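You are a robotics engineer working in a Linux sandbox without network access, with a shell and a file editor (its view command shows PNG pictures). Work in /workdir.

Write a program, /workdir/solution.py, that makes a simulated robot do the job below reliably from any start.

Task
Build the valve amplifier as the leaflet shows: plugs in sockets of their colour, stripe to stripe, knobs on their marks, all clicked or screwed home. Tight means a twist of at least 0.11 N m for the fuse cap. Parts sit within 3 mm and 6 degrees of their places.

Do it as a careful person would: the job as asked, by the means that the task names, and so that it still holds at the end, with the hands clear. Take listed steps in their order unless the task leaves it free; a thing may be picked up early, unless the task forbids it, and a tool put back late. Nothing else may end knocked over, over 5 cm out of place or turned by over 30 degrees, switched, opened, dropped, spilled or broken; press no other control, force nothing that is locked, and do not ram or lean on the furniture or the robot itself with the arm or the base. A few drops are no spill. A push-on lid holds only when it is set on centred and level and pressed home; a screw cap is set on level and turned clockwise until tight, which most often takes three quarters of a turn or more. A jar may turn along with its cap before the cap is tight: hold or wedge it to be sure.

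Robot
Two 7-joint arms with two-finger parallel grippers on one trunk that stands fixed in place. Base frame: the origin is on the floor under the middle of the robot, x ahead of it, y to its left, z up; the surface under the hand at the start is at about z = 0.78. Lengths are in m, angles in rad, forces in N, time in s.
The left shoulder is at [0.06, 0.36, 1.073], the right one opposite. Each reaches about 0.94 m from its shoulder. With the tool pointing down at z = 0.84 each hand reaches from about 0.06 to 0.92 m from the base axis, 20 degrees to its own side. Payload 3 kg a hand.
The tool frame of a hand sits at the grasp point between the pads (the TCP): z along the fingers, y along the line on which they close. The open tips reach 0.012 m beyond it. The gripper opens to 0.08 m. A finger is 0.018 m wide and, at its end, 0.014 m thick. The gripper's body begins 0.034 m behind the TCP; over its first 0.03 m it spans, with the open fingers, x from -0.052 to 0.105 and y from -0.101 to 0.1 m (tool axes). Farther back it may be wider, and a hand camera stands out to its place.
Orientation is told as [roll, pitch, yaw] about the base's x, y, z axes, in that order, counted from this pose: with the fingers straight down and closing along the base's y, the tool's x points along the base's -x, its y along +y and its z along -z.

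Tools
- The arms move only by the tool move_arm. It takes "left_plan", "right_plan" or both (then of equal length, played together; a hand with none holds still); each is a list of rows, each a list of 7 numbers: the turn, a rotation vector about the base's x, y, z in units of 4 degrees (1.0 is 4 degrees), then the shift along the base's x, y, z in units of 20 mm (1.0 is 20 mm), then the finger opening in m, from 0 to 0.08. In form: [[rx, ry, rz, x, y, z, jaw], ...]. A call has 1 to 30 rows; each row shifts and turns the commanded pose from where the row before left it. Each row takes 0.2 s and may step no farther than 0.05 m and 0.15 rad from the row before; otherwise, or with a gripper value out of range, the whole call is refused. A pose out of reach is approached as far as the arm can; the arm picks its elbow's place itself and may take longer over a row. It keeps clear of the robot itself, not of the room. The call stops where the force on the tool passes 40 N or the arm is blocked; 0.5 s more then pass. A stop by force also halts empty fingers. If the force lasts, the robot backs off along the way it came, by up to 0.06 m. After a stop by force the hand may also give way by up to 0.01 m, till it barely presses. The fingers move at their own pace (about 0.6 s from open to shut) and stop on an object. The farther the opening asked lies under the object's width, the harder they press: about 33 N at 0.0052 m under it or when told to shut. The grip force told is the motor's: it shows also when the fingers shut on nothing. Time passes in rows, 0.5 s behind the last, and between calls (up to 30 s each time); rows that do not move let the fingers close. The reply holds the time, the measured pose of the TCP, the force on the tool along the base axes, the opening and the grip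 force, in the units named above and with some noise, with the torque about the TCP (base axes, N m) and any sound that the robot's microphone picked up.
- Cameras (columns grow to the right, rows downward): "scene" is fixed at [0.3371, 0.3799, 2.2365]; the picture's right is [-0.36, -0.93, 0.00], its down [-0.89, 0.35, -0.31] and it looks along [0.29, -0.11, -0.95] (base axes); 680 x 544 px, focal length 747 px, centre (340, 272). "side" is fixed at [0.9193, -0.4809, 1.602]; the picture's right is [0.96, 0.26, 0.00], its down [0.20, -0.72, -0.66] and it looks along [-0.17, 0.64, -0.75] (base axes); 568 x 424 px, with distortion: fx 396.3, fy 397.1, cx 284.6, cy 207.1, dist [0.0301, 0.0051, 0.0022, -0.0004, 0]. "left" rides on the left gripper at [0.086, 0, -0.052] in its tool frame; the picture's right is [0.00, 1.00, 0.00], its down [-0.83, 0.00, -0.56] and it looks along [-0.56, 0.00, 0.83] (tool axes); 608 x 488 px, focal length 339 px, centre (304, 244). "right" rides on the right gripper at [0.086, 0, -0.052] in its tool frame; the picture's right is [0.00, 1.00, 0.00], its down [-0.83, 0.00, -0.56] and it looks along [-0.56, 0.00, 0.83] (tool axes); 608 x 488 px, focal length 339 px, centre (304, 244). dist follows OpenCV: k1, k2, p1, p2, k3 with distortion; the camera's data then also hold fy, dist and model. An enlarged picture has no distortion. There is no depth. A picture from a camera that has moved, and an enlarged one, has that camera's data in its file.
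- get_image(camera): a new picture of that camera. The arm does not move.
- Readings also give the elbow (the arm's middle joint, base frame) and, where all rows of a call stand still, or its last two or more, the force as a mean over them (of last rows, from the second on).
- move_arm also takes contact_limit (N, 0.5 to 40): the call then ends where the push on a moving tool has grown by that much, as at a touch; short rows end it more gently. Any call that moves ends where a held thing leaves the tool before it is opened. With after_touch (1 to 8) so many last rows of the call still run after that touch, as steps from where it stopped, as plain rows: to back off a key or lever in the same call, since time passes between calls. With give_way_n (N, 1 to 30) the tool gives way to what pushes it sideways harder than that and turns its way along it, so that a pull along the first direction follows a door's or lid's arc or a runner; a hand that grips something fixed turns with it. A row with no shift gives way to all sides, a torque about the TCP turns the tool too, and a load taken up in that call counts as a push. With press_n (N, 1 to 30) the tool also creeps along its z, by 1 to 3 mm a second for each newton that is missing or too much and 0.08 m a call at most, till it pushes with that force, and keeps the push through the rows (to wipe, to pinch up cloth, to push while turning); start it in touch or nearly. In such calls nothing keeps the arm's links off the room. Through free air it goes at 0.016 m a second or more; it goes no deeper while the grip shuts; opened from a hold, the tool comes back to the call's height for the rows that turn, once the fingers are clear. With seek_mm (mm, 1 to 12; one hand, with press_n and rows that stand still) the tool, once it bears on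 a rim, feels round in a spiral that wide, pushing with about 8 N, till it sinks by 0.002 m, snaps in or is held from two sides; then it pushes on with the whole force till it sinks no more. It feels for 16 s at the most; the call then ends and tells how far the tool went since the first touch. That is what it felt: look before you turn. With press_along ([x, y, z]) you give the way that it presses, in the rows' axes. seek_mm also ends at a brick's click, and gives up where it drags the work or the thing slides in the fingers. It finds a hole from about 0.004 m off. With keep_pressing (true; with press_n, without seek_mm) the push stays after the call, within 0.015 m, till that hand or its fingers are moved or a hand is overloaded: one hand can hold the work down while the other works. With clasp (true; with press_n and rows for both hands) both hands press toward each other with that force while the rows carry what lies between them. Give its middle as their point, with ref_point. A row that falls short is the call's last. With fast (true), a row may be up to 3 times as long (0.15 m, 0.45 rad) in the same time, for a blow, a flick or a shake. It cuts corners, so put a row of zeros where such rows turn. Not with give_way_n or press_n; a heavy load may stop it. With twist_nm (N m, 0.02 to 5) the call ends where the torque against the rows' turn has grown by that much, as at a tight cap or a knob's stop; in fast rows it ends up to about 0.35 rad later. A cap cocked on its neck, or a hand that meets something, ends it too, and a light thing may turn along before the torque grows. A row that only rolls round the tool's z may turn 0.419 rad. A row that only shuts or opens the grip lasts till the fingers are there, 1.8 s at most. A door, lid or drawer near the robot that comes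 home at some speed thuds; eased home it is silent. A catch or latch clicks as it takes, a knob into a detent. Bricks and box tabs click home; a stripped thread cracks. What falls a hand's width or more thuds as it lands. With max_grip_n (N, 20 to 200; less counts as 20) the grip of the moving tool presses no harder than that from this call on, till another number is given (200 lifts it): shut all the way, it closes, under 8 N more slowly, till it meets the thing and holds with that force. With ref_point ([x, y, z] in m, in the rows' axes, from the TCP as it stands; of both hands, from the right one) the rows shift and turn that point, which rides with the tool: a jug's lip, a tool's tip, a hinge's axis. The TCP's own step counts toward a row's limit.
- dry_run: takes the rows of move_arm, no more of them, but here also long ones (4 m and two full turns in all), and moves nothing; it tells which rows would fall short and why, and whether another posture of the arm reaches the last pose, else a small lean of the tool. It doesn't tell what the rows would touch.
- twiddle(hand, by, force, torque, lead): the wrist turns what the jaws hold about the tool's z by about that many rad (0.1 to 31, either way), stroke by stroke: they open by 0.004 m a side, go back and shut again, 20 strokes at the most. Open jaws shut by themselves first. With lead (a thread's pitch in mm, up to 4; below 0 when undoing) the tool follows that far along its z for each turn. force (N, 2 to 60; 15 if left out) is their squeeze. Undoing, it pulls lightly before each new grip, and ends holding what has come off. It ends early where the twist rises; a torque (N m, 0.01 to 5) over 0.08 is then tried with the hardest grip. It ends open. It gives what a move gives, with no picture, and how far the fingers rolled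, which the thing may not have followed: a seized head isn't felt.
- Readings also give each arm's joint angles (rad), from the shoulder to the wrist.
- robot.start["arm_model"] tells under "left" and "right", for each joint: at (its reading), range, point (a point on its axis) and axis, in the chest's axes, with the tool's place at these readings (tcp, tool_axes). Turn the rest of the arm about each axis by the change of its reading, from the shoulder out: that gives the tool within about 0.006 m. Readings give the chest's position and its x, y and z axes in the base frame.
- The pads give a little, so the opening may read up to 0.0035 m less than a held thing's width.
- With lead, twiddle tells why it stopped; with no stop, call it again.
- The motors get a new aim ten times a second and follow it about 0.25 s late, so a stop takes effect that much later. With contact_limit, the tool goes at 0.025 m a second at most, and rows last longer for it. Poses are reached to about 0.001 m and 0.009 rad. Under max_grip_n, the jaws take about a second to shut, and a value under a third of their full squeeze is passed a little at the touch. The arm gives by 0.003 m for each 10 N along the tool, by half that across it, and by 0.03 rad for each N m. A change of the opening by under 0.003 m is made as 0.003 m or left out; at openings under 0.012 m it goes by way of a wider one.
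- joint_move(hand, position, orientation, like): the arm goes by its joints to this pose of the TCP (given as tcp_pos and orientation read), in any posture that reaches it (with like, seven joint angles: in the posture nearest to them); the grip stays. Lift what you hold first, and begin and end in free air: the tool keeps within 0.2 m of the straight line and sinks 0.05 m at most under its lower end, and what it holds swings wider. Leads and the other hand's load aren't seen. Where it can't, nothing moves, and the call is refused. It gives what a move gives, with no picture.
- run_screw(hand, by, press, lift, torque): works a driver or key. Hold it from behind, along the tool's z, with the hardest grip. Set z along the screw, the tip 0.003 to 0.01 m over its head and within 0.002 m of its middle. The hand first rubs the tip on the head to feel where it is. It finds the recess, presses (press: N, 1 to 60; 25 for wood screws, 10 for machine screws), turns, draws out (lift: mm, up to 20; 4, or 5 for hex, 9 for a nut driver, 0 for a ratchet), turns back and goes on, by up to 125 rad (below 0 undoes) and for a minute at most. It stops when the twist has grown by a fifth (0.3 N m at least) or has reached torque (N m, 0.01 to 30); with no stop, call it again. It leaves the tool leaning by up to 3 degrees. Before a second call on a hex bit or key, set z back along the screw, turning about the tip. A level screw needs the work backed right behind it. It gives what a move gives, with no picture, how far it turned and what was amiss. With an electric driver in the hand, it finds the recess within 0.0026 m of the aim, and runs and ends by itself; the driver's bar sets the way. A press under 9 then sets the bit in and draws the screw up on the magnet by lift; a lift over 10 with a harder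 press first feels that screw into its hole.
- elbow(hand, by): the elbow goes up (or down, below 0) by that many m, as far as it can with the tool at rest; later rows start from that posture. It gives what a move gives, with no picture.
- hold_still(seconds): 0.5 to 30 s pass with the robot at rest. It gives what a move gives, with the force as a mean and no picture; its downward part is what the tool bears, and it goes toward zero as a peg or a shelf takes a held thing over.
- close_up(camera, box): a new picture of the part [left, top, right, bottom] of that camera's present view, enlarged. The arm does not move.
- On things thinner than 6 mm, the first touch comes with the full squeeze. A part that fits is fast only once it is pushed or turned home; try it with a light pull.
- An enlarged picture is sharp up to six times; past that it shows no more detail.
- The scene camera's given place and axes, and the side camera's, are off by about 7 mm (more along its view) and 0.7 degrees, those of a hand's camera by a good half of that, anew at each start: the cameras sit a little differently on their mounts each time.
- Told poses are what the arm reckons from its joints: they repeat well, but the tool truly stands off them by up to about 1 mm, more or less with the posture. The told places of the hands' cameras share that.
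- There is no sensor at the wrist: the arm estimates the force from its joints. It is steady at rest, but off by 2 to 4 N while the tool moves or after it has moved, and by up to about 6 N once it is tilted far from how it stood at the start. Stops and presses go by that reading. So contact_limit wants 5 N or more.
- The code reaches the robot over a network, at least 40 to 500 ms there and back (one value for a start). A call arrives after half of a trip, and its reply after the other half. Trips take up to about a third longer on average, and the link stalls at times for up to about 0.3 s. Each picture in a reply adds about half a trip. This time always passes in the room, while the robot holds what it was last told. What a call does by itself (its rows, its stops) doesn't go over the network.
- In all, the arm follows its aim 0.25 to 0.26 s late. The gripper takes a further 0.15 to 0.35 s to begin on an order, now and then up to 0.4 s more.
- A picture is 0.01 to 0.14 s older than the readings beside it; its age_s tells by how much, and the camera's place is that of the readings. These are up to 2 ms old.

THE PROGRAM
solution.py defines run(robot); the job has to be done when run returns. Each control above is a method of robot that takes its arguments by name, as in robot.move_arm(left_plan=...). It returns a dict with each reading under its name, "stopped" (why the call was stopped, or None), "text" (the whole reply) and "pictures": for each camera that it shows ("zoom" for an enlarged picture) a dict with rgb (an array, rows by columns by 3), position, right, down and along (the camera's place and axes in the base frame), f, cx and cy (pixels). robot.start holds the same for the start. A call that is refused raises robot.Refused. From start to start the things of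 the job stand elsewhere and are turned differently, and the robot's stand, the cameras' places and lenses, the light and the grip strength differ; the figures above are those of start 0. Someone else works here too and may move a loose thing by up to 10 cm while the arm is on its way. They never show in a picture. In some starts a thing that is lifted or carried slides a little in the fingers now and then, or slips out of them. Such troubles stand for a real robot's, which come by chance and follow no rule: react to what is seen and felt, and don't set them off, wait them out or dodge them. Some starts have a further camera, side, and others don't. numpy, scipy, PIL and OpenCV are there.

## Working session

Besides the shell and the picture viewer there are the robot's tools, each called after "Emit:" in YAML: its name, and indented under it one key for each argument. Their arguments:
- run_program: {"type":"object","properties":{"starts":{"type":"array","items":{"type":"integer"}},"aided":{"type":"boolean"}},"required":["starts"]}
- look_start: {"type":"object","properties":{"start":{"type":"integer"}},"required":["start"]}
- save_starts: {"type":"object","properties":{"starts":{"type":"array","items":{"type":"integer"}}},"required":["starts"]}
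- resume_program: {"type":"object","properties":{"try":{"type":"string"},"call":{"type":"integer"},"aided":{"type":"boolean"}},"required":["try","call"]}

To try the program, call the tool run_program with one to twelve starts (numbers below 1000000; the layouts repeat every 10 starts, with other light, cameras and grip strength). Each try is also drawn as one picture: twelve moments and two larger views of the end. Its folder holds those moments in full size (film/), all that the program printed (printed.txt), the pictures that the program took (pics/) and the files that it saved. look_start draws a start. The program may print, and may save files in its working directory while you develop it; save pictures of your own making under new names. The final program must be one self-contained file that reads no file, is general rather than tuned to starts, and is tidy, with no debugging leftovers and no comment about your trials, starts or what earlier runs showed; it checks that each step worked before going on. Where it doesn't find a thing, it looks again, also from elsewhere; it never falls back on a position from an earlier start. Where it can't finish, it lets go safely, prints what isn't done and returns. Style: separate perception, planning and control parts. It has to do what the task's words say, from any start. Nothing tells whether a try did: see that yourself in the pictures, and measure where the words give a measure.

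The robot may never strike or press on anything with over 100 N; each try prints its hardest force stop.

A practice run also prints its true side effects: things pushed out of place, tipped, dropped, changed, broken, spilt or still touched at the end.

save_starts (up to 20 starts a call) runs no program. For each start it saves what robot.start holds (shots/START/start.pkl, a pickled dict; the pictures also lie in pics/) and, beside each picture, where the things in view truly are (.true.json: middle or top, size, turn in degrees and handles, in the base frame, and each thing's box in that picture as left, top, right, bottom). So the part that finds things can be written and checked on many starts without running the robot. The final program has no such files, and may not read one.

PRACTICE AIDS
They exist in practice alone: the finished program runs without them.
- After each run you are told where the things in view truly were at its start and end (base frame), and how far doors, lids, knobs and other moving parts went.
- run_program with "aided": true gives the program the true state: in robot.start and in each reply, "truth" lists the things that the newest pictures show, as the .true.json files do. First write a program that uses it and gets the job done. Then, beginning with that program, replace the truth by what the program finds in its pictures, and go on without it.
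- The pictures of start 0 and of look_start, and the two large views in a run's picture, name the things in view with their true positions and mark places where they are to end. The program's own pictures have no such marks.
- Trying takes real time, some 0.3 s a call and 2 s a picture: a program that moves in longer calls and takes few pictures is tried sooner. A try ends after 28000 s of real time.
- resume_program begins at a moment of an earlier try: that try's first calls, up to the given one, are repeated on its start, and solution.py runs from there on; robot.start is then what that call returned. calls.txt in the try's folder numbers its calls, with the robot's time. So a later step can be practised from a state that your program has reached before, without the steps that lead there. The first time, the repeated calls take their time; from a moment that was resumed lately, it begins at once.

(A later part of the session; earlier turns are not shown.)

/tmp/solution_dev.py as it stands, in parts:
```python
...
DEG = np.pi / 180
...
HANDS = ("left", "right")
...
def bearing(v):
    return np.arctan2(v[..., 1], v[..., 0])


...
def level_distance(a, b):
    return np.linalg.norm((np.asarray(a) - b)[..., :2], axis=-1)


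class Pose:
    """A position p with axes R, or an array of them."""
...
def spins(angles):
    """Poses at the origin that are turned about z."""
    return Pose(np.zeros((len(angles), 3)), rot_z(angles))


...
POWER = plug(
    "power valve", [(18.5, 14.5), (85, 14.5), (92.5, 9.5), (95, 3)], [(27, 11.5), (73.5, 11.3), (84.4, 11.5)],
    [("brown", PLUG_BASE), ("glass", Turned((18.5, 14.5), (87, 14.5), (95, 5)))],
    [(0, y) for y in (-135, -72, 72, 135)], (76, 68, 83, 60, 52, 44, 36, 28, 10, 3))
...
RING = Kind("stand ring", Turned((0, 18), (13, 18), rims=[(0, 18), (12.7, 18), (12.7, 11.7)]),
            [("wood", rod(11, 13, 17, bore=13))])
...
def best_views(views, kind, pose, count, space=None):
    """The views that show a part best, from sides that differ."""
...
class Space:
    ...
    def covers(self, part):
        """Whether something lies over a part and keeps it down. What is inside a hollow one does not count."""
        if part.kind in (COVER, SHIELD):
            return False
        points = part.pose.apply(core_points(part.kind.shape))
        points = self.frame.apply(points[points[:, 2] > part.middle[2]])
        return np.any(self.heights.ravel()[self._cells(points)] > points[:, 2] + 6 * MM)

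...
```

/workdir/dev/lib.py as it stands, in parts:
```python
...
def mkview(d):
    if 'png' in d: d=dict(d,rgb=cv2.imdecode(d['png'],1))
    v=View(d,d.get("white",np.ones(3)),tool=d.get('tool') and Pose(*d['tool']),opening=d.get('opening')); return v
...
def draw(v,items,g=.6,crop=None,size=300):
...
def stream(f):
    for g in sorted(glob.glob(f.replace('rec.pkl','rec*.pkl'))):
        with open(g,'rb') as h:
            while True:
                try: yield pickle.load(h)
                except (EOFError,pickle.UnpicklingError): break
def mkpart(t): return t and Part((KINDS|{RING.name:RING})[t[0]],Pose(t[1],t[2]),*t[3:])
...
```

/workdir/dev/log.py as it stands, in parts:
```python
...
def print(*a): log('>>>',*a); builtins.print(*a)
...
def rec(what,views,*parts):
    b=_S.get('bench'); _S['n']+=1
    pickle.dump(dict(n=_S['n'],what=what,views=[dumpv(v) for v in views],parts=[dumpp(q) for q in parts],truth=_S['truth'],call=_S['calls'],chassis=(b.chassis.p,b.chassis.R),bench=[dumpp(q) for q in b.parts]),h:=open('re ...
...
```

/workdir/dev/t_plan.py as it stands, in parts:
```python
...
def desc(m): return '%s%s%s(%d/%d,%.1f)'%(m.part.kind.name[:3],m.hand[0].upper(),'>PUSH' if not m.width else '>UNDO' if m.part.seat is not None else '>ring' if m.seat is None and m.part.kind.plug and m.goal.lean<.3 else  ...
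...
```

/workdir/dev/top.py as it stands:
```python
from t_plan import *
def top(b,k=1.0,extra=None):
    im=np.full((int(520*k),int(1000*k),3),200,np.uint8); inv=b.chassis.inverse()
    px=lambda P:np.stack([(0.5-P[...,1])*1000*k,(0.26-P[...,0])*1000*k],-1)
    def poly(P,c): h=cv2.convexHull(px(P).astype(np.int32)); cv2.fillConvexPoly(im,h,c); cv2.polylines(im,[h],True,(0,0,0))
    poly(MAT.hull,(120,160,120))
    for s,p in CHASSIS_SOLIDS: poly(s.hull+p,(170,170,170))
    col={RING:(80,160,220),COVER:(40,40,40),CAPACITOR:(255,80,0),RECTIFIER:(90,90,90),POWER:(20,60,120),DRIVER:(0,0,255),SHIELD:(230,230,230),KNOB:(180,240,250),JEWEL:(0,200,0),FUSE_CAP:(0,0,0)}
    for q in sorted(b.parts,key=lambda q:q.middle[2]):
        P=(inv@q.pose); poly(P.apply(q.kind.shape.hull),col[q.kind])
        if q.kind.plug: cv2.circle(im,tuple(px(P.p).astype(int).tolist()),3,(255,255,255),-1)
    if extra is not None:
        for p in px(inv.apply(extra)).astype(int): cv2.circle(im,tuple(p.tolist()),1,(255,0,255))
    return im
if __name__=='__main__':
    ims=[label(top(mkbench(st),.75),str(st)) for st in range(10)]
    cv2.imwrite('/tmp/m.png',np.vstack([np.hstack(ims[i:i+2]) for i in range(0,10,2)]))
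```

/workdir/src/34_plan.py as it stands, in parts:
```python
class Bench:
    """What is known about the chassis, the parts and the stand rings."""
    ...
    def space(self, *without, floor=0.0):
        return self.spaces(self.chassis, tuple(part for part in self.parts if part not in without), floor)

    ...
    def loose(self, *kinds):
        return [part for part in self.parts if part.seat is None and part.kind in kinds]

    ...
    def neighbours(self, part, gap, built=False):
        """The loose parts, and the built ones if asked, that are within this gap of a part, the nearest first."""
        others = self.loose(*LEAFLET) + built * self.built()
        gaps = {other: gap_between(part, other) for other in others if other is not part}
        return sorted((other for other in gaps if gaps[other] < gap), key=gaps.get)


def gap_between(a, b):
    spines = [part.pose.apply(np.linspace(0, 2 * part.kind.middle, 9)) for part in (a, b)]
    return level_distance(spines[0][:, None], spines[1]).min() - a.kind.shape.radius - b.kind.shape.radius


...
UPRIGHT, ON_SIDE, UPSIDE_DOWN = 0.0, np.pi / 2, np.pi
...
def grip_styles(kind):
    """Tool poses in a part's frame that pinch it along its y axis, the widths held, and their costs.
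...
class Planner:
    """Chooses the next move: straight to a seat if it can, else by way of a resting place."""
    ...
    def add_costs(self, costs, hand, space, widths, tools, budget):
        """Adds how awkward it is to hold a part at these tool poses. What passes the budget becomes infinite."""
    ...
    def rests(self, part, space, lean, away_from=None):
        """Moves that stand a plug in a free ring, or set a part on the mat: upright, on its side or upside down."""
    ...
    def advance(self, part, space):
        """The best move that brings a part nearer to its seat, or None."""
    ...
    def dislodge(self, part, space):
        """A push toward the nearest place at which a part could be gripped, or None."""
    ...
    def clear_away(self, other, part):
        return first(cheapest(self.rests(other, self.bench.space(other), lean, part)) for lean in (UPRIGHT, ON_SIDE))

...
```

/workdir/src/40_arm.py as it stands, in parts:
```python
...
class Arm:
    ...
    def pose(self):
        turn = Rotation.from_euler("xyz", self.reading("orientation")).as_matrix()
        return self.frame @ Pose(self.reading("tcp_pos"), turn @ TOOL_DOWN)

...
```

Emit:
run_program:
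  starts: [60,61,65,66,67]
  aided: true

```text
start 60: the program ran to its end; ended at 2206 s after 1034 calls; force stops 0; side effects: none; picture: runs/032_start60/film.png
truly, at the start (base frame, m): transformer cover middle [0.924, -0.095, 0.814], turned 167.0 degrees; transformer cover middle [0.764, -0.13, 0.814], turned -18.0 degrees; transformer cover middle [0.893, 0.197, 0.814], turned -174.0 degrees; valve shield middle [0.768, -0.056, 0.816], turned 98.0 degrees; valve shield middle [0.579, 0.119, 0.816], turned -125.0 degrees; power valve middle [0.562, 0.277, 0.803], turned 46.0 degrees; power valve middle [0.561, 0.332, 0.803], turned -156.0 degrees; power valve middle [0.65, 0.591, 0.803], turned -21.0 degrees; power valve middle [0.808, 0.582, 0.803], turned 170.0 degrees; rectifier valve middle [0.788, 0.465, 0.809], turned 169.0 degrees; driver valve middle [0.716, 0.567, 0.803], turned 174.0 degrees; driver valve middle [0.555, 0.591, 0.803], turned 108.0 degrees; capacitor can middle [0.655, 0.402, 0.804], turned -139.0 degrees; capacitor can middle [0.537, 0.44, 0.803], turned 73.0 degrees; control knob middle [0.658, -0.016, 0.797], turned 75.0 degrees; control knob middle [0.657, -0.112, 0.797], turned -130.0 degrees
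truly, at the end (base frame, m): transformer cover middle [0.807, 0.321, 0.86], turned -90.0 degrees; transformer cover middle [0.806, 0.057, 0.86], turned -90.0 degrees; transformer cover middle [0.805, 0.19, 0.86], turned 91.0 degrees; valve shield middle [0.665, 0.288, 0.862], turned -45.0 degrees; valve shield middle [0.665, 0.092, 0.862], turned -165.0 degrees; power valve middle [0.734, 0.325, 0.887], turned -88.0 degrees; power valve middle [0.734, 0.055, 0.887], turned -91.0 degrees; power valve middle [0.734, 0.118, 0.887], turned -89.0 degrees; power valve middle [0.734, 0.262, 0.887], turned -90.0 degrees; rectifier valve middle [0.734, 0.19, 0.887], turned -91.0 degrees; driver valve middle [0.666, 0.092, 0.871], turned -90.0 degrees; driver valve middle [0.666, 0.288, 0.871], turned -91.0 degrees; capacitor can middle [0.806, 0.126, 0.876], turned -89.0 degrees; capacitor can middle [0.806, 0.254, 0.876], turned -91.0 degrees; control knob middle [0.66, 0.235, 0.844], turned -90.0 degrees; control knob middle [0.66, 0.19, 0.844], turned -90.0 degrees
Setback: the capacitor can slipped out.
The amplifier is built.

start 61: the program ran to its end; ended at 1848 s after 883 calls; force stops 1, the hardest at 40 N; side effects: none; picture: runs/032_start61/film.png
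truly, at the start (base frame, m): transformer cover middle [0.832, -0.11, 0.814], turned -83.0 degrees; transformer cover middle [0.819, -0.263, 0.814], turned -1.0 degrees; transformer cover middle [0.857, 0.382, 0.814], turned 19.0 degrees; valve shield middle [0.732, -0.11, 0.816], turned -90.0 degrees; valve shield middle [0.549, -0.23, 0.816], turned -167.0 degrees; power valve middle [0.591, 0.179, 0.803], turned -20.0 degrees; power valve middle [0.707, 0.678, 0.795], turned -96.0 degrees; power valve middle [0.841, 0.645, 0.795], turned -151.0 degrees; power valve middle [0.582, 0.298, 0.803], turned -19.0 degrees; rectifier valve middle [0.752, 0.385, 0.842], turned -72.0 degrees; driver valve middle [0.809, 0.49, 0.803], turned 34.0 degrees; driver valve middle [0.572, 0.472, 0.803], turned -78.0 degrees; capacitor can middle [0.726, 0.349, 0.803], turned 68.0 degrees; capacitor can middle [0.531, 0.532, 0.803], turned 129.0 degrees; control knob middle [0.661, -0.114, 0.797], turned 54.0 degrees; control knob middle [0.771, -0.065, 0.797], turned -5.0 degrees
truly, at the end (base frame, m): transformer cover middle [0.807, 0.14, 0.86], turned 90.0 degrees; transformer cover middle [0.807, 0.009, 0.86], turned -90.0 degrees; transformer cover middle [0.806, 0.272, 0.86], turned -90.0 degrees; valve shield middle [0.667, 0.044, 0.862], turned -129.0 degrees; valve shield middle [0.667, 0.238, 0.862], turned 160.0 degrees; power valve middle [0.735, 0.212, 0.887], turned -90.0 degrees; power valve middle [0.735, 0.275, 0.887], turned -90.0 degrees; power valve middle [0.735, 0.005, 0.887], turned -90.0 degrees; power valve middle [0.735, 0.068, 0.887], turned -90.0 degrees; rectifier valve middle [0.735, 0.14, 0.887], turned -90.0 degrees; driver valve middle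 [0.667, 0.238, 0.871], turned -90.0 degrees; driver valve middle [0.667, 0.042, 0.872], turned -90.0 degrees; capacitor can middle [0.806, 0.076, 0.876], turned -89.0 degrees; capacitor can middle [0.806, 0.204, 0.876], turned -90.0 degrees; control knob middle [0.66, 0.095, 0.844], turned -90.0 degrees; control knob middle [0.66, 0.14, 0.844], turned -90.0 degrees
The amplifier is built.

start 65: the program ran to its end; ended at 1906 s after 971 calls; force stops 0; side effects: none; picture: runs/032_start65/film.png
truly, at the start (base frame, m): transformer cover middle [0.9, -0.272, 0.814], turned -80.0 degrees; transformer cover middle [0.573, -0.129, 0.814], turned -2.0 degrees; transformer cover middle [0.9, 0.09, 0.814], turned 68.0 degrees; valve shield middle [0.732, -0.26, 0.816], turned -90.0 degrees; valve shield middle [0.856, -0.435, 0.816], turned 100.0 degrees; power valve middle [0.542, 0.266, 0.803], turned 7.0 degrees; power valve middle [0.873, 0.302, 0.803], turned -13.0 degrees; power valve middle [0.625, 0.336, 0.803], turned 81.0 degrees; power valve middle [0.63, 0.404, 0.803], turned 14.0 degrees; rectifier valve middle [0.752, 0.235, 0.842], turned -72.0 degrees; driver valve middle [0.575, 0.109, 0.803], turned 91.0 degrees; driver valve middle [0.72, 0.436, 0.802], turned 141.0 degrees; capacitor can middle [0.62, 0.206, 0.804], turned -69.0 degrees; capacitor can middle [0.825, 0.396, 0.804], turned 167.0 degrees; control knob middle [0.783, -0.284, 0.797], turned 34.0 degrees; control knob middle [0.657, -0.312, 0.797], turned -130.0 degrees
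truly, at the end (base frame, m): transformer cover middle [0.807, -0.01, 0.86], turned -90.0 degrees; transformer cover middle [0.807, -0.141, 0.86], turned -90.0 degrees; transformer cover middle [0.806, 0.122, 0.86], turned 89.0 degrees; valve shield middle [0.667, -0.108, 0.862], turned -130.0 degrees; valve shield middle [0.665, 0.088, 0.862], turned 127.0 degrees; power valve middle [0.735, 0.062, 0.887], turned -92.0 degrees; power valve middle [0.735, 0.125, 0.887], turned -90.0 degrees; power valve middle [0.735, -0.145, 0.887], turned -90.0 degrees; power valve middle [0.735, -0.082, 0.887], turned -89.0 degrees; rectifier valve middle [0.735, -0.01, 0.887], turned -91.0 degrees; driver valve middle [0.667, 0.088, 0.871], turned -90.0 degrees; driver valve middle [0.667, -0.108, 0.871], turned -90.0 degrees; capacitor can middle [0.806, -0.074, 0.876], turned -90.0 degrees; capacitor can middle [0.806, 0.054, 0.876], turned -90.0 degrees; control knob middle [0.66, -0.055, 0.844], turned -89.0 degrees; control knob middle [0.66, -0.01, 0.844], turned -90.0 degrees
Setback: the left arm was stopped on its way.
The amplifier is built.

start 66: the program ran to its end; ended at 2077 s after 1069 calls; force stops 0; side effects: none; picture: runs/032_start66/film.png
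truly, at the start (base frame, m): transformer cover middle [0.807, -0.159, 0.814], turned -24.0 degrees; transformer cover middle [0.592, -0.229, 0.814], turned -8.0 degrees; transformer cover middle [0.833, 0.352, 0.814], turned 122.0 degrees; valve shield middle [0.728, -0.191, 0.816], turned 96.0 degrees; valve shield middle [0.819, -0.27, 0.816], turned 151.0 degrees; power valve middle [0.525, 0.635, 0.795], turned -62.0 degrees; power valve middle [0.58, 0.081, 0.803], turned -23.0 degrees; power valve middle [0.795, 0.525, 0.803], turned -62.0 degrees; power valve middle [0.822, 0.467, 0.803], turned 106.0 degrees; rectifier valve middle [0.682, 0.295, 0.807], turned 87.0 degrees; driver valve middle [0.545, 0.383, 0.803], turned 137.0 degrees; driver valve middle [0.684, 0.51, 0.803], turned 49.0 degrees; capacitor can middle [0.635, 0.392, 0.804], turned 174.0 degrees; capacitor can middle [0.551, 0.315, 0.803], turned -103.0 degrees; control knob middle [0.657, -0.15, 0.797], turned -60.0 degrees; control knob middle [0.657, -0.212, 0.797], turned -130.0 degrees
truly, at the end (base frame, m): transformer cover middle [0.807, -0.042, 0.86], turned -90.0 degrees; transformer cover middle [0.807, 0.089, 0.86], turned 90.0 degrees; transformer cover middle [0.806, 0.222, 0.86], turned -90.0 degrees; valve shield middle [0.665, 0.188, 0.862], turned -63.0 degrees; valve shield middle [0.666, -0.008, 0.862], turned -47.0 degrees; power valve middle [0.735, 0.225, 0.887], turned -90.0 degrees; power valve middle [0.735, 0.162, 0.887], turned -90.0 degrees; power valve middle [0.735, -0.045, 0.887], turned -89.0 degrees; power valve middle [0.734, 0.018, 0.887], turned -90.0 degrees; rectifier valve middle [0.735, 0.09, 0.887], turned -90.0 degrees; driver valve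 middle [0.667, -0.008, 0.871], turned -90.0 degrees; driver valve middle [0.667, 0.188, 0.871], turned -90.0 degrees; capacitor can middle [0.806, 0.154, 0.876], turned -89.0 degrees; capacitor can middle [0.806, 0.026, 0.876], turned -89.0 degrees; control knob middle [0.66, 0.135, 0.844], turned -90.0 degrees; control knob middle [0.66, 0.045, 0.844], turned -89.0 degrees
The amplifier is built.

start 67: the program ran to its end; ended at 1929 s after 927 calls; force stops 1, the hardest at 40 N; side effects: none; picture: runs/032_start67/film.png
truly, at the start (base frame, m): transformer cover middle [0.928, -0.22, 0.814], turned -171.0 degrees; transformer cover middle [0.8, -0.27, 0.814], turned -85.0 degrees; transformer cover middle [0.951, 0.213, 0.814], turned -14.0 degrees; valve shield middle [0.82, -0.196, 0.816], turned 59.0 degrees; valve shield middle [0.599, -0.356, 0.816], turned -91.0 degrees; power valve middle [0.8, 0.391, 0.803], turned -114.0 degrees; power valve middle [0.641, 0.002, 0.803], turned -22.0 degrees; power valve middle [0.637, 0.485, 0.803], turned 176.0 degrees; power valve middle [0.645, 0.401, 0.814], turned 60.0 degrees; rectifier valve middle [0.802, 0.285, 0.842], turned -72.0 degrees; driver valve middle [0.758, 0.573, 0.795], turned 47.0 degrees; driver valve middle [0.631, 0.214, 0.803], turned -97.0 degrees; capacitor can middle [0.769, 0.301, 0.803], turned 0.0 degrees; capacitor can middle [0.589, 0.376, 0.803], turned -15.0 degrees; control knob middle [0.715, -0.176, 0.797], turned -171.0 degrees; control knob middle [0.707, -0.262, 0.797], turned -130.0 degrees
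truly, at the end (base frame, m): transformer cover middle [0.856, 0.171, 0.86], turned 90.0 degrees; transformer cover middle [0.855, -0.091, 0.86], turned -90.0 degrees; transformer cover middle [0.857, 0.039, 0.86], turned 90.0 degrees; valve shield middle [0.82, -0.196, 0.816], turned 59.0 degrees; valve shield middle [0.599, -0.356, 0.816], turned -91.0 degrees; power valve middle [0.784, -0.032, 0.887], turned -89.0 degrees; power valve middle [0.785, 0.112, 0.887], turned -89.0 degrees; power valve middle [0.785, 0.175, 0.887], turned -91.0 degrees; power valve middle [0.788, 0.255, 0.803], turned 56.0 degrees; rectifier valve middle [0.785, 0.04, 0.888], turned -91.0 degrees; driver valve middle [0.758, 0.573, 0.795], turned 47.0 degrees; driver valve middle [0.631, 0.214, 0.803], turned -97.0 degrees; capacitor can middle [0.856, -0.024, 0.876], turned -89.0 degrees; capacitor can middle [0.856, 0.104, 0.876], turned -90.0 degrees; control knob middle [0.715, -0.176, 0.797], turned -171.0 degrees; control knob middle [0.707, -0.262, 0.797], turned -130.0 degrees
Setback: the power valve could not be reached.
Setback: the left arm was stopped on its way.
Setback: no way was found to take a power valve.
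Setback: no way was found to take a power valve.
Setback: no way was found to take a power valve.
Setback: no way was found to take a power valve.
Setback: no way was found to take a power valve.
Setback: no way was found to take a power valve.
Not done: power valve, driver valve, valve shield, control knob, pilot jewel, fuse cap.
```

```bash
cd /workdir; n=$(grep -n "could not be reached" runs/032_start67/log.txt | head -1 | cut -d: -f1); tail -n +$((n-7)) runs/032_start67/log.txt | grep -v search | cut -c1-200 | head -60; grep -n -B4 -A3 "40 N\|force on" runs/032_start61/log.txt | cut -c1-220 | head -20
```

```text
 807   826 c377   push True h0.5 [-0.5  4.3 16.6]
 813   831 c381   SEATED #54 True d0.4/-1.4 s0.51 M power valve ERR [-1.   0.5  1.2] lean 0/0 yaw 1.0
 815   831 c381 plan 1s power valve [0.641 0.396 0.804] left -> ring tilt 40/50 cost 2.6 grip [-6.  0. 33.]
 823   843 c386 examine #55 2 OK from s0.55 power valve [0.641 0.396 0.803] s0.60 ERR [ 1.  -0.1  0.3] lean 90/90
 824   843 c386 plan 1s power valve [0.641 0.396 0.803] left -> ring tilt 40/50 cost 2.6 grip [-6.  0. 33.]
 828   848 c388   confirm #56 True d0.4/0.0 s0.50  power valve ERR [ 1.  -0.1  0.3] lean 90/90
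 831   853 c391   lower True [ 0.9 -1.   3.8] [ 0.1 -0.2 -0.1] [ 0.4  1.4 -0.2] 0.049
 831   853 c391 >>> Setback: the power valve could not be reached.
 913   952 c440 examine #58 2 OK from s0.43 power valve [0.801 0.392 0.804] s0.56 ERR [0.6 0.8 0.8] lean 90/90
 919   961 c444 examine #59 2 OK from s0.37 driver valve [0.759 0.574 0.795] s0.46 ERR [ 0.8  0.7 -0.5] lean 92/92
 919   961 c444 surveyed: missing [] rings 9
 921   961 c444 plan 2s power valve [0.641 0.001 0.804] left -> ring tilt 30/60 cost 2.9 grip [-5. -1. 79.]
 927   970 c448 examine #61 2 OK from s0.48 power valve [0.641 0.001 0.804] s0.60 ERR [-0.2 -0.7  1.4] lean 90/91
 929   970 c448 plan 2s power valve [0.641 0.001 0.804] left -> ring tilt 31/60 cost 3.0 grip [-7. -1. 80.]
 932   974 c450   confirm #62 True d0.6/0.0 s0.47  power valve ERR [-0.2 -0.7  1.4] lean 90/91
 936   981 c453   lower False [-0.2  0.5 -0.4] [ 0.   0.1 -0.1] [-1.7  2.8 -0.8] 0.0411
 937   982 c454   taken 0.0282 0.029 33.0
 946   991 c457   held #63 s0.55/0.55 d [-0.  -1.6 -0.3] [-1.1  0.1  0. ]  ERR [-0.6  0.8  1.3] lean 1/1 yaw 101.1 prior ERR [-0.7  1.6  1.6] lean 0/1 yaw 101.1
 950   995 c459   lower True [ 0.1 -0.7  0.3] [0.1 0.1 0.2] [-2.7  4.   1.6] 0.0282
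 954  1000 c462 plan 0s power valve [0.801 0.285 0.843] left -> 2 tilt 0/0 cost 0.2 grip [ 0.  0. 79.]
 971  1023 c473 examine #64 5 OK from s0.00 power valve [0.801 0.287 0.843] s0.46 M 0.98 ERR [0.2 0.6 1.2] lean 0/0 yaw -0.4
 971  1023 c473 plan 0s power valve [0.801 0.287 0.843] left -> 2 tilt 0/0 cost 0.3 grip [ 0.  0. 79.]
 973  1026 c475   confirm #65 True d0.3/-0.4 s0.49 M power valve ERR [0.2 0.6 1.2] lean 0/0 yaw -0.4
 977  1032 c478   lower False [-0.3  0.2 -0. ] [ 0.1 -0.2  0. ] [-1.1  3.9  2.8] 0.0469
 979  1034 c479   taken 0.0296 0.029 32.9
 994  1045 c483   held #66 s0.50/0.51 d [-1.2  0.4  0.4] [ 0.6  0.4 -1.5] M ERR [-0.2  0.1  1.7] lean 0/1 yaw -1.3 prior ERR [0.7 0.1 1.3] lean 0/1 yaw 0.1
1005  1052 c487   lower True [ 0.3 -0.6  5.5] [ 0.  -0.1  0. ] [-1.   1.6  0.6] 0.0292
1012  1056 c490    ! move_arm heard: snap 
1012  1056 c490   push True h0.4 [-0.9  1.2 15.8]
1019  1061 c494   SEATED #67 True d0.2/1.5 s0.50 M power valve ERR [-1.   0.5  1.2] lean 0/0 yaw -1.0
1020  1061 c494 plan 1s power valve [0.641 0.396 0.803] left -> ring tilt 20/70 cost 3.7 grip [-8.  1. 86.]
1028  1071 c498 examine #68 2 OK from s0.53 power valve [0.641 0.396 0.804] s0.58 ERR [0.6 0.5 1.1] lean 90/90
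1029  1071 c498 plan 1s power valve [0.641 0.396 0.804] left -> ring tilt 31/60 cost 4.1 grip [-9.  2. 88.]
1032  1076 c500   confirm #69 True d0.4/0.0 s0.53  power valve ERR [0.6 0.5 1.1] lean 90/90
1035  1081 c503   lower False [-0.2  0.  -0.3] [ 0.1 -0.  -0. ] [-1.1  1.8 -2.2] 0.0469
1037  1083 c504   taken 0.0282 0.029 32.5
1043  1088 c506   held #70 s0.48/0.50 d [-1.   1.6  0.4] [1.  0.6 0. ]  ERR [-0.7  1.9  0.7] lean 1/1 yaw -168.8 prior ERR [-0.2  1.   0.3] lean 0/1 yaw -168.8
1047  1092 c508   lower True [ 0.3  0.3 -0.9] [ 0.1 -0.1  0. ] [-1.4  5.8  1.1] 0.0282
1051  1097 c511 plan 0s power valve [0.727 0.356 0.843] left -> 1 tilt 20/20 cost 0.5 grip [-1.  1. 79.]
1060  1108 c518 examine #71 3 OK from s0.00 power valve [0.727 0.355 0.843] s0.50 M 0.93 ERR [0.5 0.3 1.2] lean 0/0 yaw 0.2
1060  1108 c518 plan 0s power valve [0.727 0.355 0.843] left -> 1 tilt 20/20 cost 0.7 grip [-1.  1. 79.]
1063  1111 c520   confirm #72 True d0.4/0.0 s0.53 M power valve ERR [0.5 0.3 1.2] lean 0/0 yaw 0.2
1065  1116 c523   lower False [-0.   0.2  0.2] [0.  0.1 0.1] [-0.1  4.8  1. ] 0.0469
1067  1118 c524   taken 0.0292 0.029 33.0
1069  1120 c525    ! move_arm stopped in row 8 (left hand): the held thing left the tool; the commanded pose is now the measured one
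1069  1120 c525 >>> Setback: the left arm was stopped on its way.
1141  1212 c574 examine #74 2 OK from s0.43 driver valve [0.759 0.573 0.794] s0.47 ERR [ 1.1  0.3 -0.8] lean 92/92
1141  1212 c574 surveyed: missing [] rings 9
1142  1212 c574 plan 1s power valve [0.8   0.392 0.803] left -> ring tilt 22/70 cost 6.5 grip [-12.  -2.  14.]
1148  1220 c578 examine #76 2 OK from s0.46 power valve [0.801 0.392 0.804] s0.54 ERR [1.1 0.3 0.9] lean 90/90
1149  1220 c578 plan 1s power valve [0.801 0.392 0.804] left -> ring tilt 22/70 cost 6.4 grip [-12.  -2.  14.]
1153  1226 c580   confirm #77 True d1.3/0.0 s0.57  power valve ERR [1.1 0.3 0.9] lean 90/90
1156  1232 c583   lower False [ 0.6 -0.1 -0.4] [ 0.1 -0.2 -0. ] [-0.8  3.   1.3] 0.049
1158  1234 c584   taken 0.0296 0.031 32.9
1168  1244 c587   held #78 s0.49/0.49 d [ 0.1 -0.4  0.1] [ 0.2 -0.5 -0. ]  ERR [0.4 0.4 1.5] lean 0/1 yaw 9.0 prior ERR [0.6 1.  1.4] lean 0/1 yaw 9.0
1172  1248 c589   lower True [ 0.2 -0.3  0.5] [-0.1 -0.1  0.1] [-1.7  3.2  1.8] 0.0296
1176  1254 c592 plan 0s power valve [0.727 0.425 0.844] left -> 1 tilt 20/20 cost 0.7 grip [-1.  1. 79.]
1187  1267 c599 examine #79 3 OK from s0.00 power valve [0.727 0.425 0.843] s0.47 M 1.00 ERR [-0.6  0.1  1.2] lean 0/0 yaw -0.4
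1187  1267 c599 plan 0s power valve [0.727 0.425 0.843] left -> 1 tilt 20/20 cost 0.5 grip [-1.  0. 79.]
1192  1275 c601   confirm #80 True d0.7/0.5 s0.52 M power valve ERR [-0.6  0.1  1.2] lean 0/0 yaw -0.4
98- 594   589 c299   lower False [ 0.1  0.3 -0.1] [-0.  0.  0.] [-0.7  0.6  1.1] 0.0488
99- 595   590 c300   taken 0.031 0.031 34.5
100- 600   594 c302   held #42 s0.58/0.59 d [-0.6 -0.3  0.3] [-0.   0.2 -0.6] M ERR [-0.7 -0.6  0.8] lean 0/0 yaw -0.7 prior ERR [-0.2 -0.4  0.5] lean 0/0 yaw -0.1
101- 606   598 c305   lower True [1.5 0.2 5. ] [ 0.   0.1 -0.1] [-0.1  0.6 -0.7] 0.031
102: 611   602 c308    ! move_arm heard: snap stopped in row 2 (left hand): the force on the tool passed its limit at 40 N (the readings are from after the stop); the commanded pose is now the mea
103- 611   602 c308   push True h0.1 [ 1.1 -0.3  0.4]
104- 615   605 c312   SEATED #43 True d0.2/0.1 s0.55 M rectifier valve ERR [-1.3 -0.5  0.6] lean 0/1 yaw -0.1
105- 615   605 c312 == step rectifier valve [] MB 575
```

View /workdir/runs/032_start67/film.png

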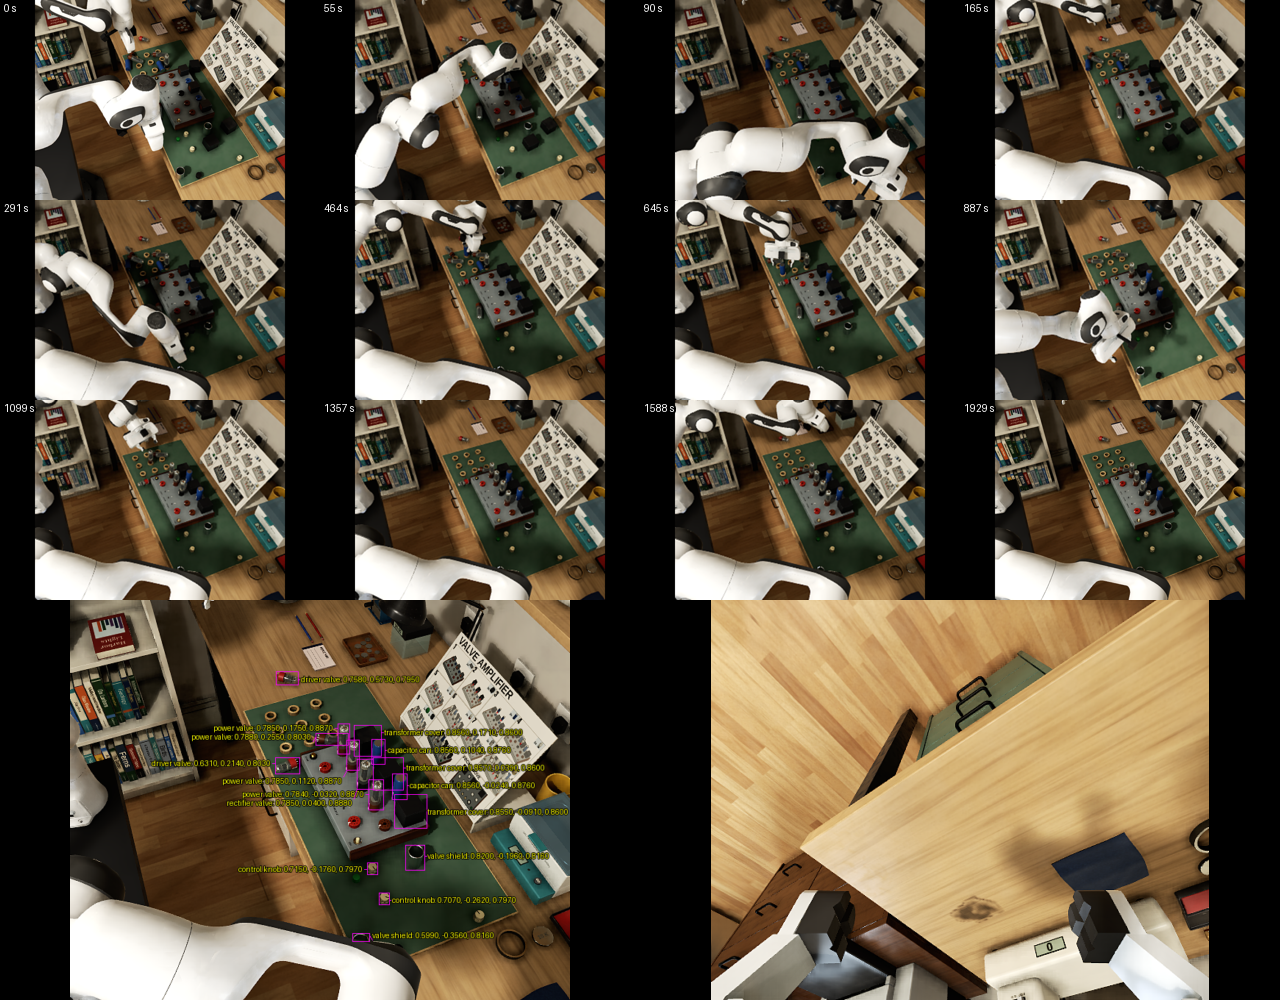

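```bash
cd /workdir/dev; tail -22 ../runs/032_start67/log.txt | cut -c1-170; cat t_drop.py; cat > t_67.py <<'EOF'
from t_plan import *
R=[r for r in stream('/workdir/runs/032_start67/rec.pkl') if r['what']=='survey'][-1]
b=Bench(Pose(*R['chassis'])); 
r=[r for r in stream('/workdir/runs/032_start67/rec.pkl') if r['what']=='deck'][-1]
b.parts=[mkpart(t) for t in r['bench']]
pickle.dump((r['chassis'],r['bench']),open('/workdir/dev/b67.pkl','wb'))
q=b.loose(POWER)[0]; print(q.pose.p,q.pose.axis,[p.pose.p for p in b.loose(RING) if level_distance(p.pose.p,q.middle)<.12])
vs=[mkview(d) for d in R['views']]; vs=best_views(vs,q.kind,q.pose,3)
cv2.imwrite('/tmp/m.png',np.hstack([draw(v,[(p.kind,p.pose) for p in b.loose(RING,POWER)],crop=(q.middle,.11),size=520) for v in vs]))
EOF
python3 t_67.py
```

```text
1509  1619 c774 plan 4s None
1509  1619 c774 >>> Setback: no way was found to take a power valve.
1586  1710 c820 search #93 20 44 7s
1597  1726 c824 examine #94 2 OK from s0.41 driver valve [0.759 0.574 0.794] s0.47 ERR [ 1.   1.  -0.9] lean 92/92
1597  1726 c824 search #95 20 0 0s
1597  1726 c824 surveyed: missing [] rings 9
1601  1726 c824 plan 3s None
1601  1726 c824 >>> Setback: no way was found to take a power valve.
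1671  1802 c868 search #96 20 45 7s
1685  1819 c872 examine #97 2 OK from s0.38 driver valve [0.759 0.574 0.794] s0.47 ERR [ 0.9  1.  -0.7] lean 92/92
1685  1819 c872 search #98 20 0 0s
1685  1819 c872 surveyed: missing [] rings 9
1689  1819 c872 plan 4s None
1689  1819 c872 >>> Setback: no way was found to take a power valve.
1767  1903 c918 search #99 20 44 7s
1779  1916 c922 examine #100 2 OK from s0.43 driver valve [0.63  0.215 0.803] s0.54 ERR [-1.1  0.8  0.1] lean 92/92
1786  1924 c926 examine #101 2 OK from s0.40 driver valve [0.759 0.573 0.794] s0.47 ERR [ 0.9  0.4 -0.9] lean 92/92
1786  1924 c926 search #102 20 0 0s
1786  1924 c926 surveyed: missing [] rings 9
1786  1924 c926 == step power valve [0] MB 594
1790  1929 c927 >>> Not done: power valve, driver valve, valve shield, control knob, pilot jewel, fuse cap.
1790  1929 c927 end
from top import *
def pk(q): return (q.kind.name,q.pose.p,q.pose.R,q.score,q.doubt,q.seat,q.mark_seen)
def states(st):
    f='/tmp/states%d.pkl'%st
    if os.path.exists(f): return pickle.load(open(f,'rb'))
    b=mkbench(st); P=Planner(b,reaches); out=[]
    for kind in LEAFLET:
        while b.free_seats(kind):
            m=P.next_move(kind)
            if not m: print('FAIL',st,kind.name); break
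            pts=np.concatenate([hand_points(m.width)[::3],load_points(m.part.kind,m.grip)])
            if m.width:
                path=route(reaches[m.hand],b.space(m.part),m.part.pose@m.grip,m.goal@m.grip,pts,True)
                rows=Pose.stack(Arm.paced(path,40*MM))@m.grip.inverse()
                out.append(([pk(q) for q in b.parts if q is not m.part],m.part.kind.name,rows.p,rows.R))
            b.swap(m.part,replace(m.part,pose=m.goal,seat=m.seat))
    pickle.dump(out,open(f,'wb')); return out
def settle(sp,kind,xy,yaw,rnd):
    pts=skin(kind.shape,3*MM)-kind.middle
    long=kind.plug or kind is SHIELD
    lean0=np.pi/2 if kind.plug else rnd.choice([0,np.pi/2,np.pi],p=[.45,.4,.15])
    def rest(x):
        leans=lean0+(np.arange(-40,41,2)*DEG if long and lean0==np.pi/2 else np.zeros(1))
        P=Pose(np.tile([x[0],x[1],0.],(len(leans),1)),rot_z(x[2])@rot_y(leans)); W=P.apply(pts)
        z=(sp.heights.ravel()[sp._cells(W)]-W[...,2]).max(axis=1); k=z.argmin(); return z[k],Pose([x[0],x[1],z[k]],P.R[k])
    def descend(x):
        z,_=rest(x)
        for i in range(260):
            y=x+rnd.normal(size=3)*[.002,.002,.05]*rnd.choice([1,2,5]); w,_=rest(y)
            if w<z-2e-4: x,z=y,w
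        return x
    x=descend(np.array([*xy,yaw]))
    if lean0==np.pi/2 and kind is not COVER:
        d=heading(x[2]+rnd.choice([-1,1])*np.pi/2)*.002; z,_=rest(x)
        for i in range(int(rnd.exponential(20))):
            if rest(x+d)[0]>z+5e-4: break
            x=x+d; z,_=rest(x)
        x=descend(x)
    z,P=rest(x); return z,sp.frame.inverse()@P@Pose(-kind.middle)
def case(seed):
    rnd=np.random.default_rng(seed); st=seed%10; S=states(st)
    while True:
        parts,name,p,R=S[rnd.integers(len(S))]; kind=KINDS[name]; b=mkbench(st); b.parts=[mkpart(t) for t in parts]; sp=b.space()
        k=rnd.integers(len(p)); q=sp.frame@Pose(p[k],R[k]); yaw=bearing(q.axis)+rnd.normal()*.4 if q.lean>.5 else rnd.uniform(0,7)
        z,pose=settle(sp,kind,q.apply(kind.middle)[:2]+rnd.normal(size=2)*.02,yaw,rnd)
        part=Part(kind,pose,.6,mark_seen=1)
        if z<.033 and sp.from_edge(part.middle)>-.01: b.swap(None,part); return b,part
def solve(b,part):
    P=Planner(b,reaches); o=[]; kind=part.kind
    loose=b.loose; b.loose=lambda *k:[part] if k==(kind,) else loose(*k)
    for i in range(14):
        m=P.next_move(kind)
        if not m: return False,o
        o.append(desc(m)); new=b.swap(m.part,replace(m.part,pose=m.goal if m.width else m.goal.shifted(-PUSH_GAP*unit(m.goal.p-m.part.pose.p)),seat=m.seat))
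        if m.part is part:
            part=new
            if m.width and part.standing: return True,o
    return False,o+['LOOP']
if __name__=='__main__':
    for seed in eval(sys.argv[1]):
        b,part=case(seed); t=time.time(); l=b.chassis.inverse()@part.pose; ok,o=solve(b,part)
        print(seed,'ok' if ok else 'FAIL',part.kind.name[:9],(l.apply(part.kind.middle)/MM).round(),'lean %d az %d'%(l.lean/DEG,bearing(l.axis)/DEG),'%.0fs'%(time.time()-t),*o,flush=True)
[0.7538 0.2782 0.8042] [ 0.8341 -0.5514  0.0169] [array([0.7267, 0.2854, 0.7888]), array([0.7265, 0.3553, 0.7887]), array([0.8014, 0.3552, 0.7886]), array([0.8013, 0.2859, 0.7881])]
```

View /tmp/m.png

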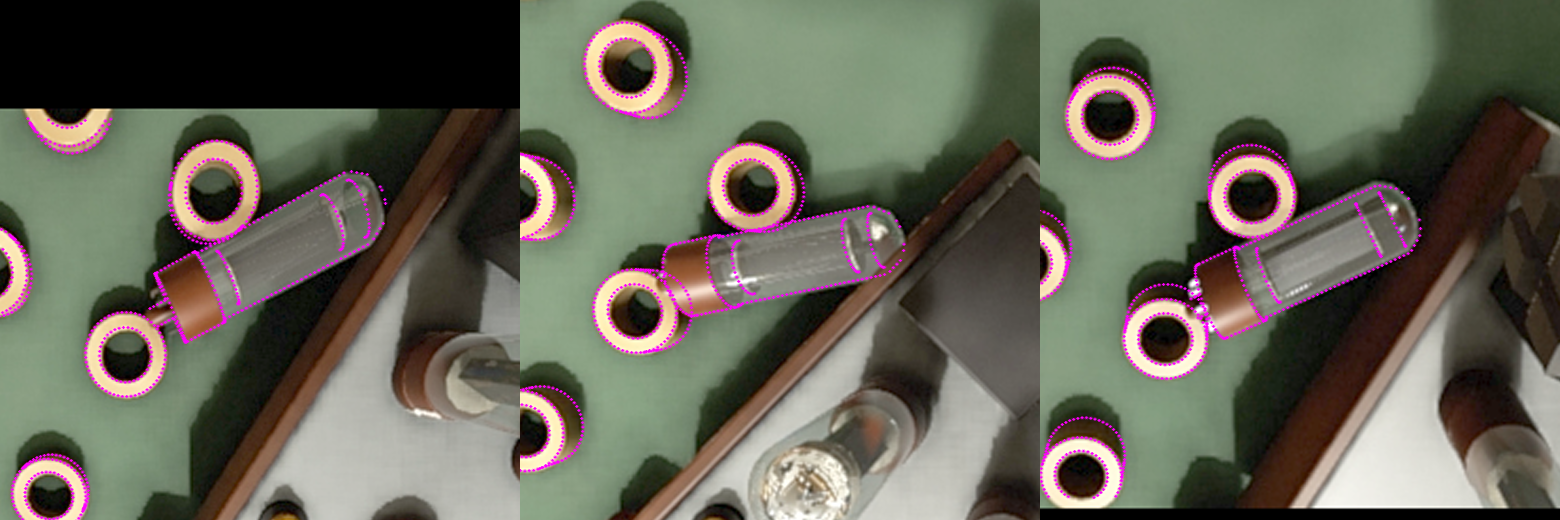

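```bash
cd /workdir/dev; cat > t_67.py <<'EOF'
from t_plan import *
ch,parts=pickle.load(open('/workdir/dev/b67.pkl','rb')); b=Bench(Pose(*ch)); b.parts=[mkpart(t) for t in parts]
q=b.loose(POWER)[0]; P=Planner(b,reaches)
near=b.neighbours(q,P.NEAR,True); print([(p.kind.name,p.middle,gap_between(q,p)) for p in near])
for wo in ([],near):
    sp=b.space(q,*wo); print('covers',sp.covers(q))
    styles,widths,costs=grip_styles(q.kind); starts=q.pose@spins(np.arange(0,360,10)*DEG+bearing(q.pose.R[2]))
    for h in HANDS:
        tools=starts@styles[:,None]
        c=P.add_costs(costs[0][:,None],h,sp,widths[:,None],tools,30); print(h,np.isfinite(c).sum(),c.min())
        if np.isfinite(c).any():
            for k in np.argsort(c,axis=None)[:4]:
                i,j=np.unravel_index(k,c.shape); print('  ',c[i,j],tools[i,j].axis,tools[i,j].R[:,1],styles[i].p)
    for lean in (UPRIGHT,ON_SIDE): print(lean,[desc(m) for m in P.rests(q,sp,lean)][:5])
    print(P.advance(q,sp) is not None,P.dislodge(q,sp) is not None)
for o in near: m=P.clear_away(o,q); print(o.kind.name,m and desc(m))
EOF
( ulimit -v 1700000; OMP_NUM_THREADS=1 timeout 500 python3 t_67.py )
```

```text
[('transformer cover', array([0.856 , 0.1726, 0.8602]), np.float64(0.01276603638291763)), ('power valve', array([0.784 , 0.1755, 0.8882]), np.float64(0.03803216651026427)), ('driver valve', array([0.6299, 0.2148, 0.8031]), np.float64(0.08462713628580147))]
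covers False
left 56 1.6402054560852548
   1.6402054560852548 [-0.0819 -0.154  -0.9847] [ 0.5456  0.8199 -0.1736] [-0.0059  0.      0.003 ]
   1.6790485405481128 [ 0.0642 -0.2475 -0.9668] [ 0.5456  0.8199 -0.1736] [-0.0058  0.      0.002 ]
   1.7103215075207252 [-0.0819 -0.154  -0.9847] [ 0.5456  0.8199 -0.1736] [-0.0034  0.      0.003 ]
   1.9483306341925317 [-0.2254 -0.056  -0.9726] [ 0.5456  0.8199 -0.1736] [-0.0083  0.      0.0045]
right 0 inf
0.0 []
1.5707963267948966 ['powL>mat(15/10,2.1)', 'powL>mat(15/14,2.5)', 'powL>mat(10/10,2.8)']
False False
covers False
left 62 1.6402054560852548
   1.6402054560852548 [-0.0819 -0.154  -0.9847] [ 0.5456  0.8199 -0.1736] [-0.0059  0.      0.003 ]
   1.6790485405481128 [ 0.0642 -0.2475 -0.9668] [ 0.5456  0.8199 -0.1736] [-0.0058  0.      0.002 ]
   1.7103215075207252 [-0.0819 -0.154  -0.9847] [ 0.5456  0.8199 -0.1736] [-0.0034  0.      0.003 ]
   1.9483306341925317 [-0.2254 -0.056  -0.9726] [ 0.5456  0.8199 -0.1736] [-0.0083  0.      0.0045]
right 0 inf
0.0 []
1.5707963267948966 ['powL>mat(15/10,2.1)', 'powL>mat(15/14,2.3)', 'powL>mat(15/14,2.5)']
False False
transformer cover traL>UNDO(10/10,3.1)
power valve powL>UNDO(0/0,0.0)
driver valve driL>ring(34/60,3.1)
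```

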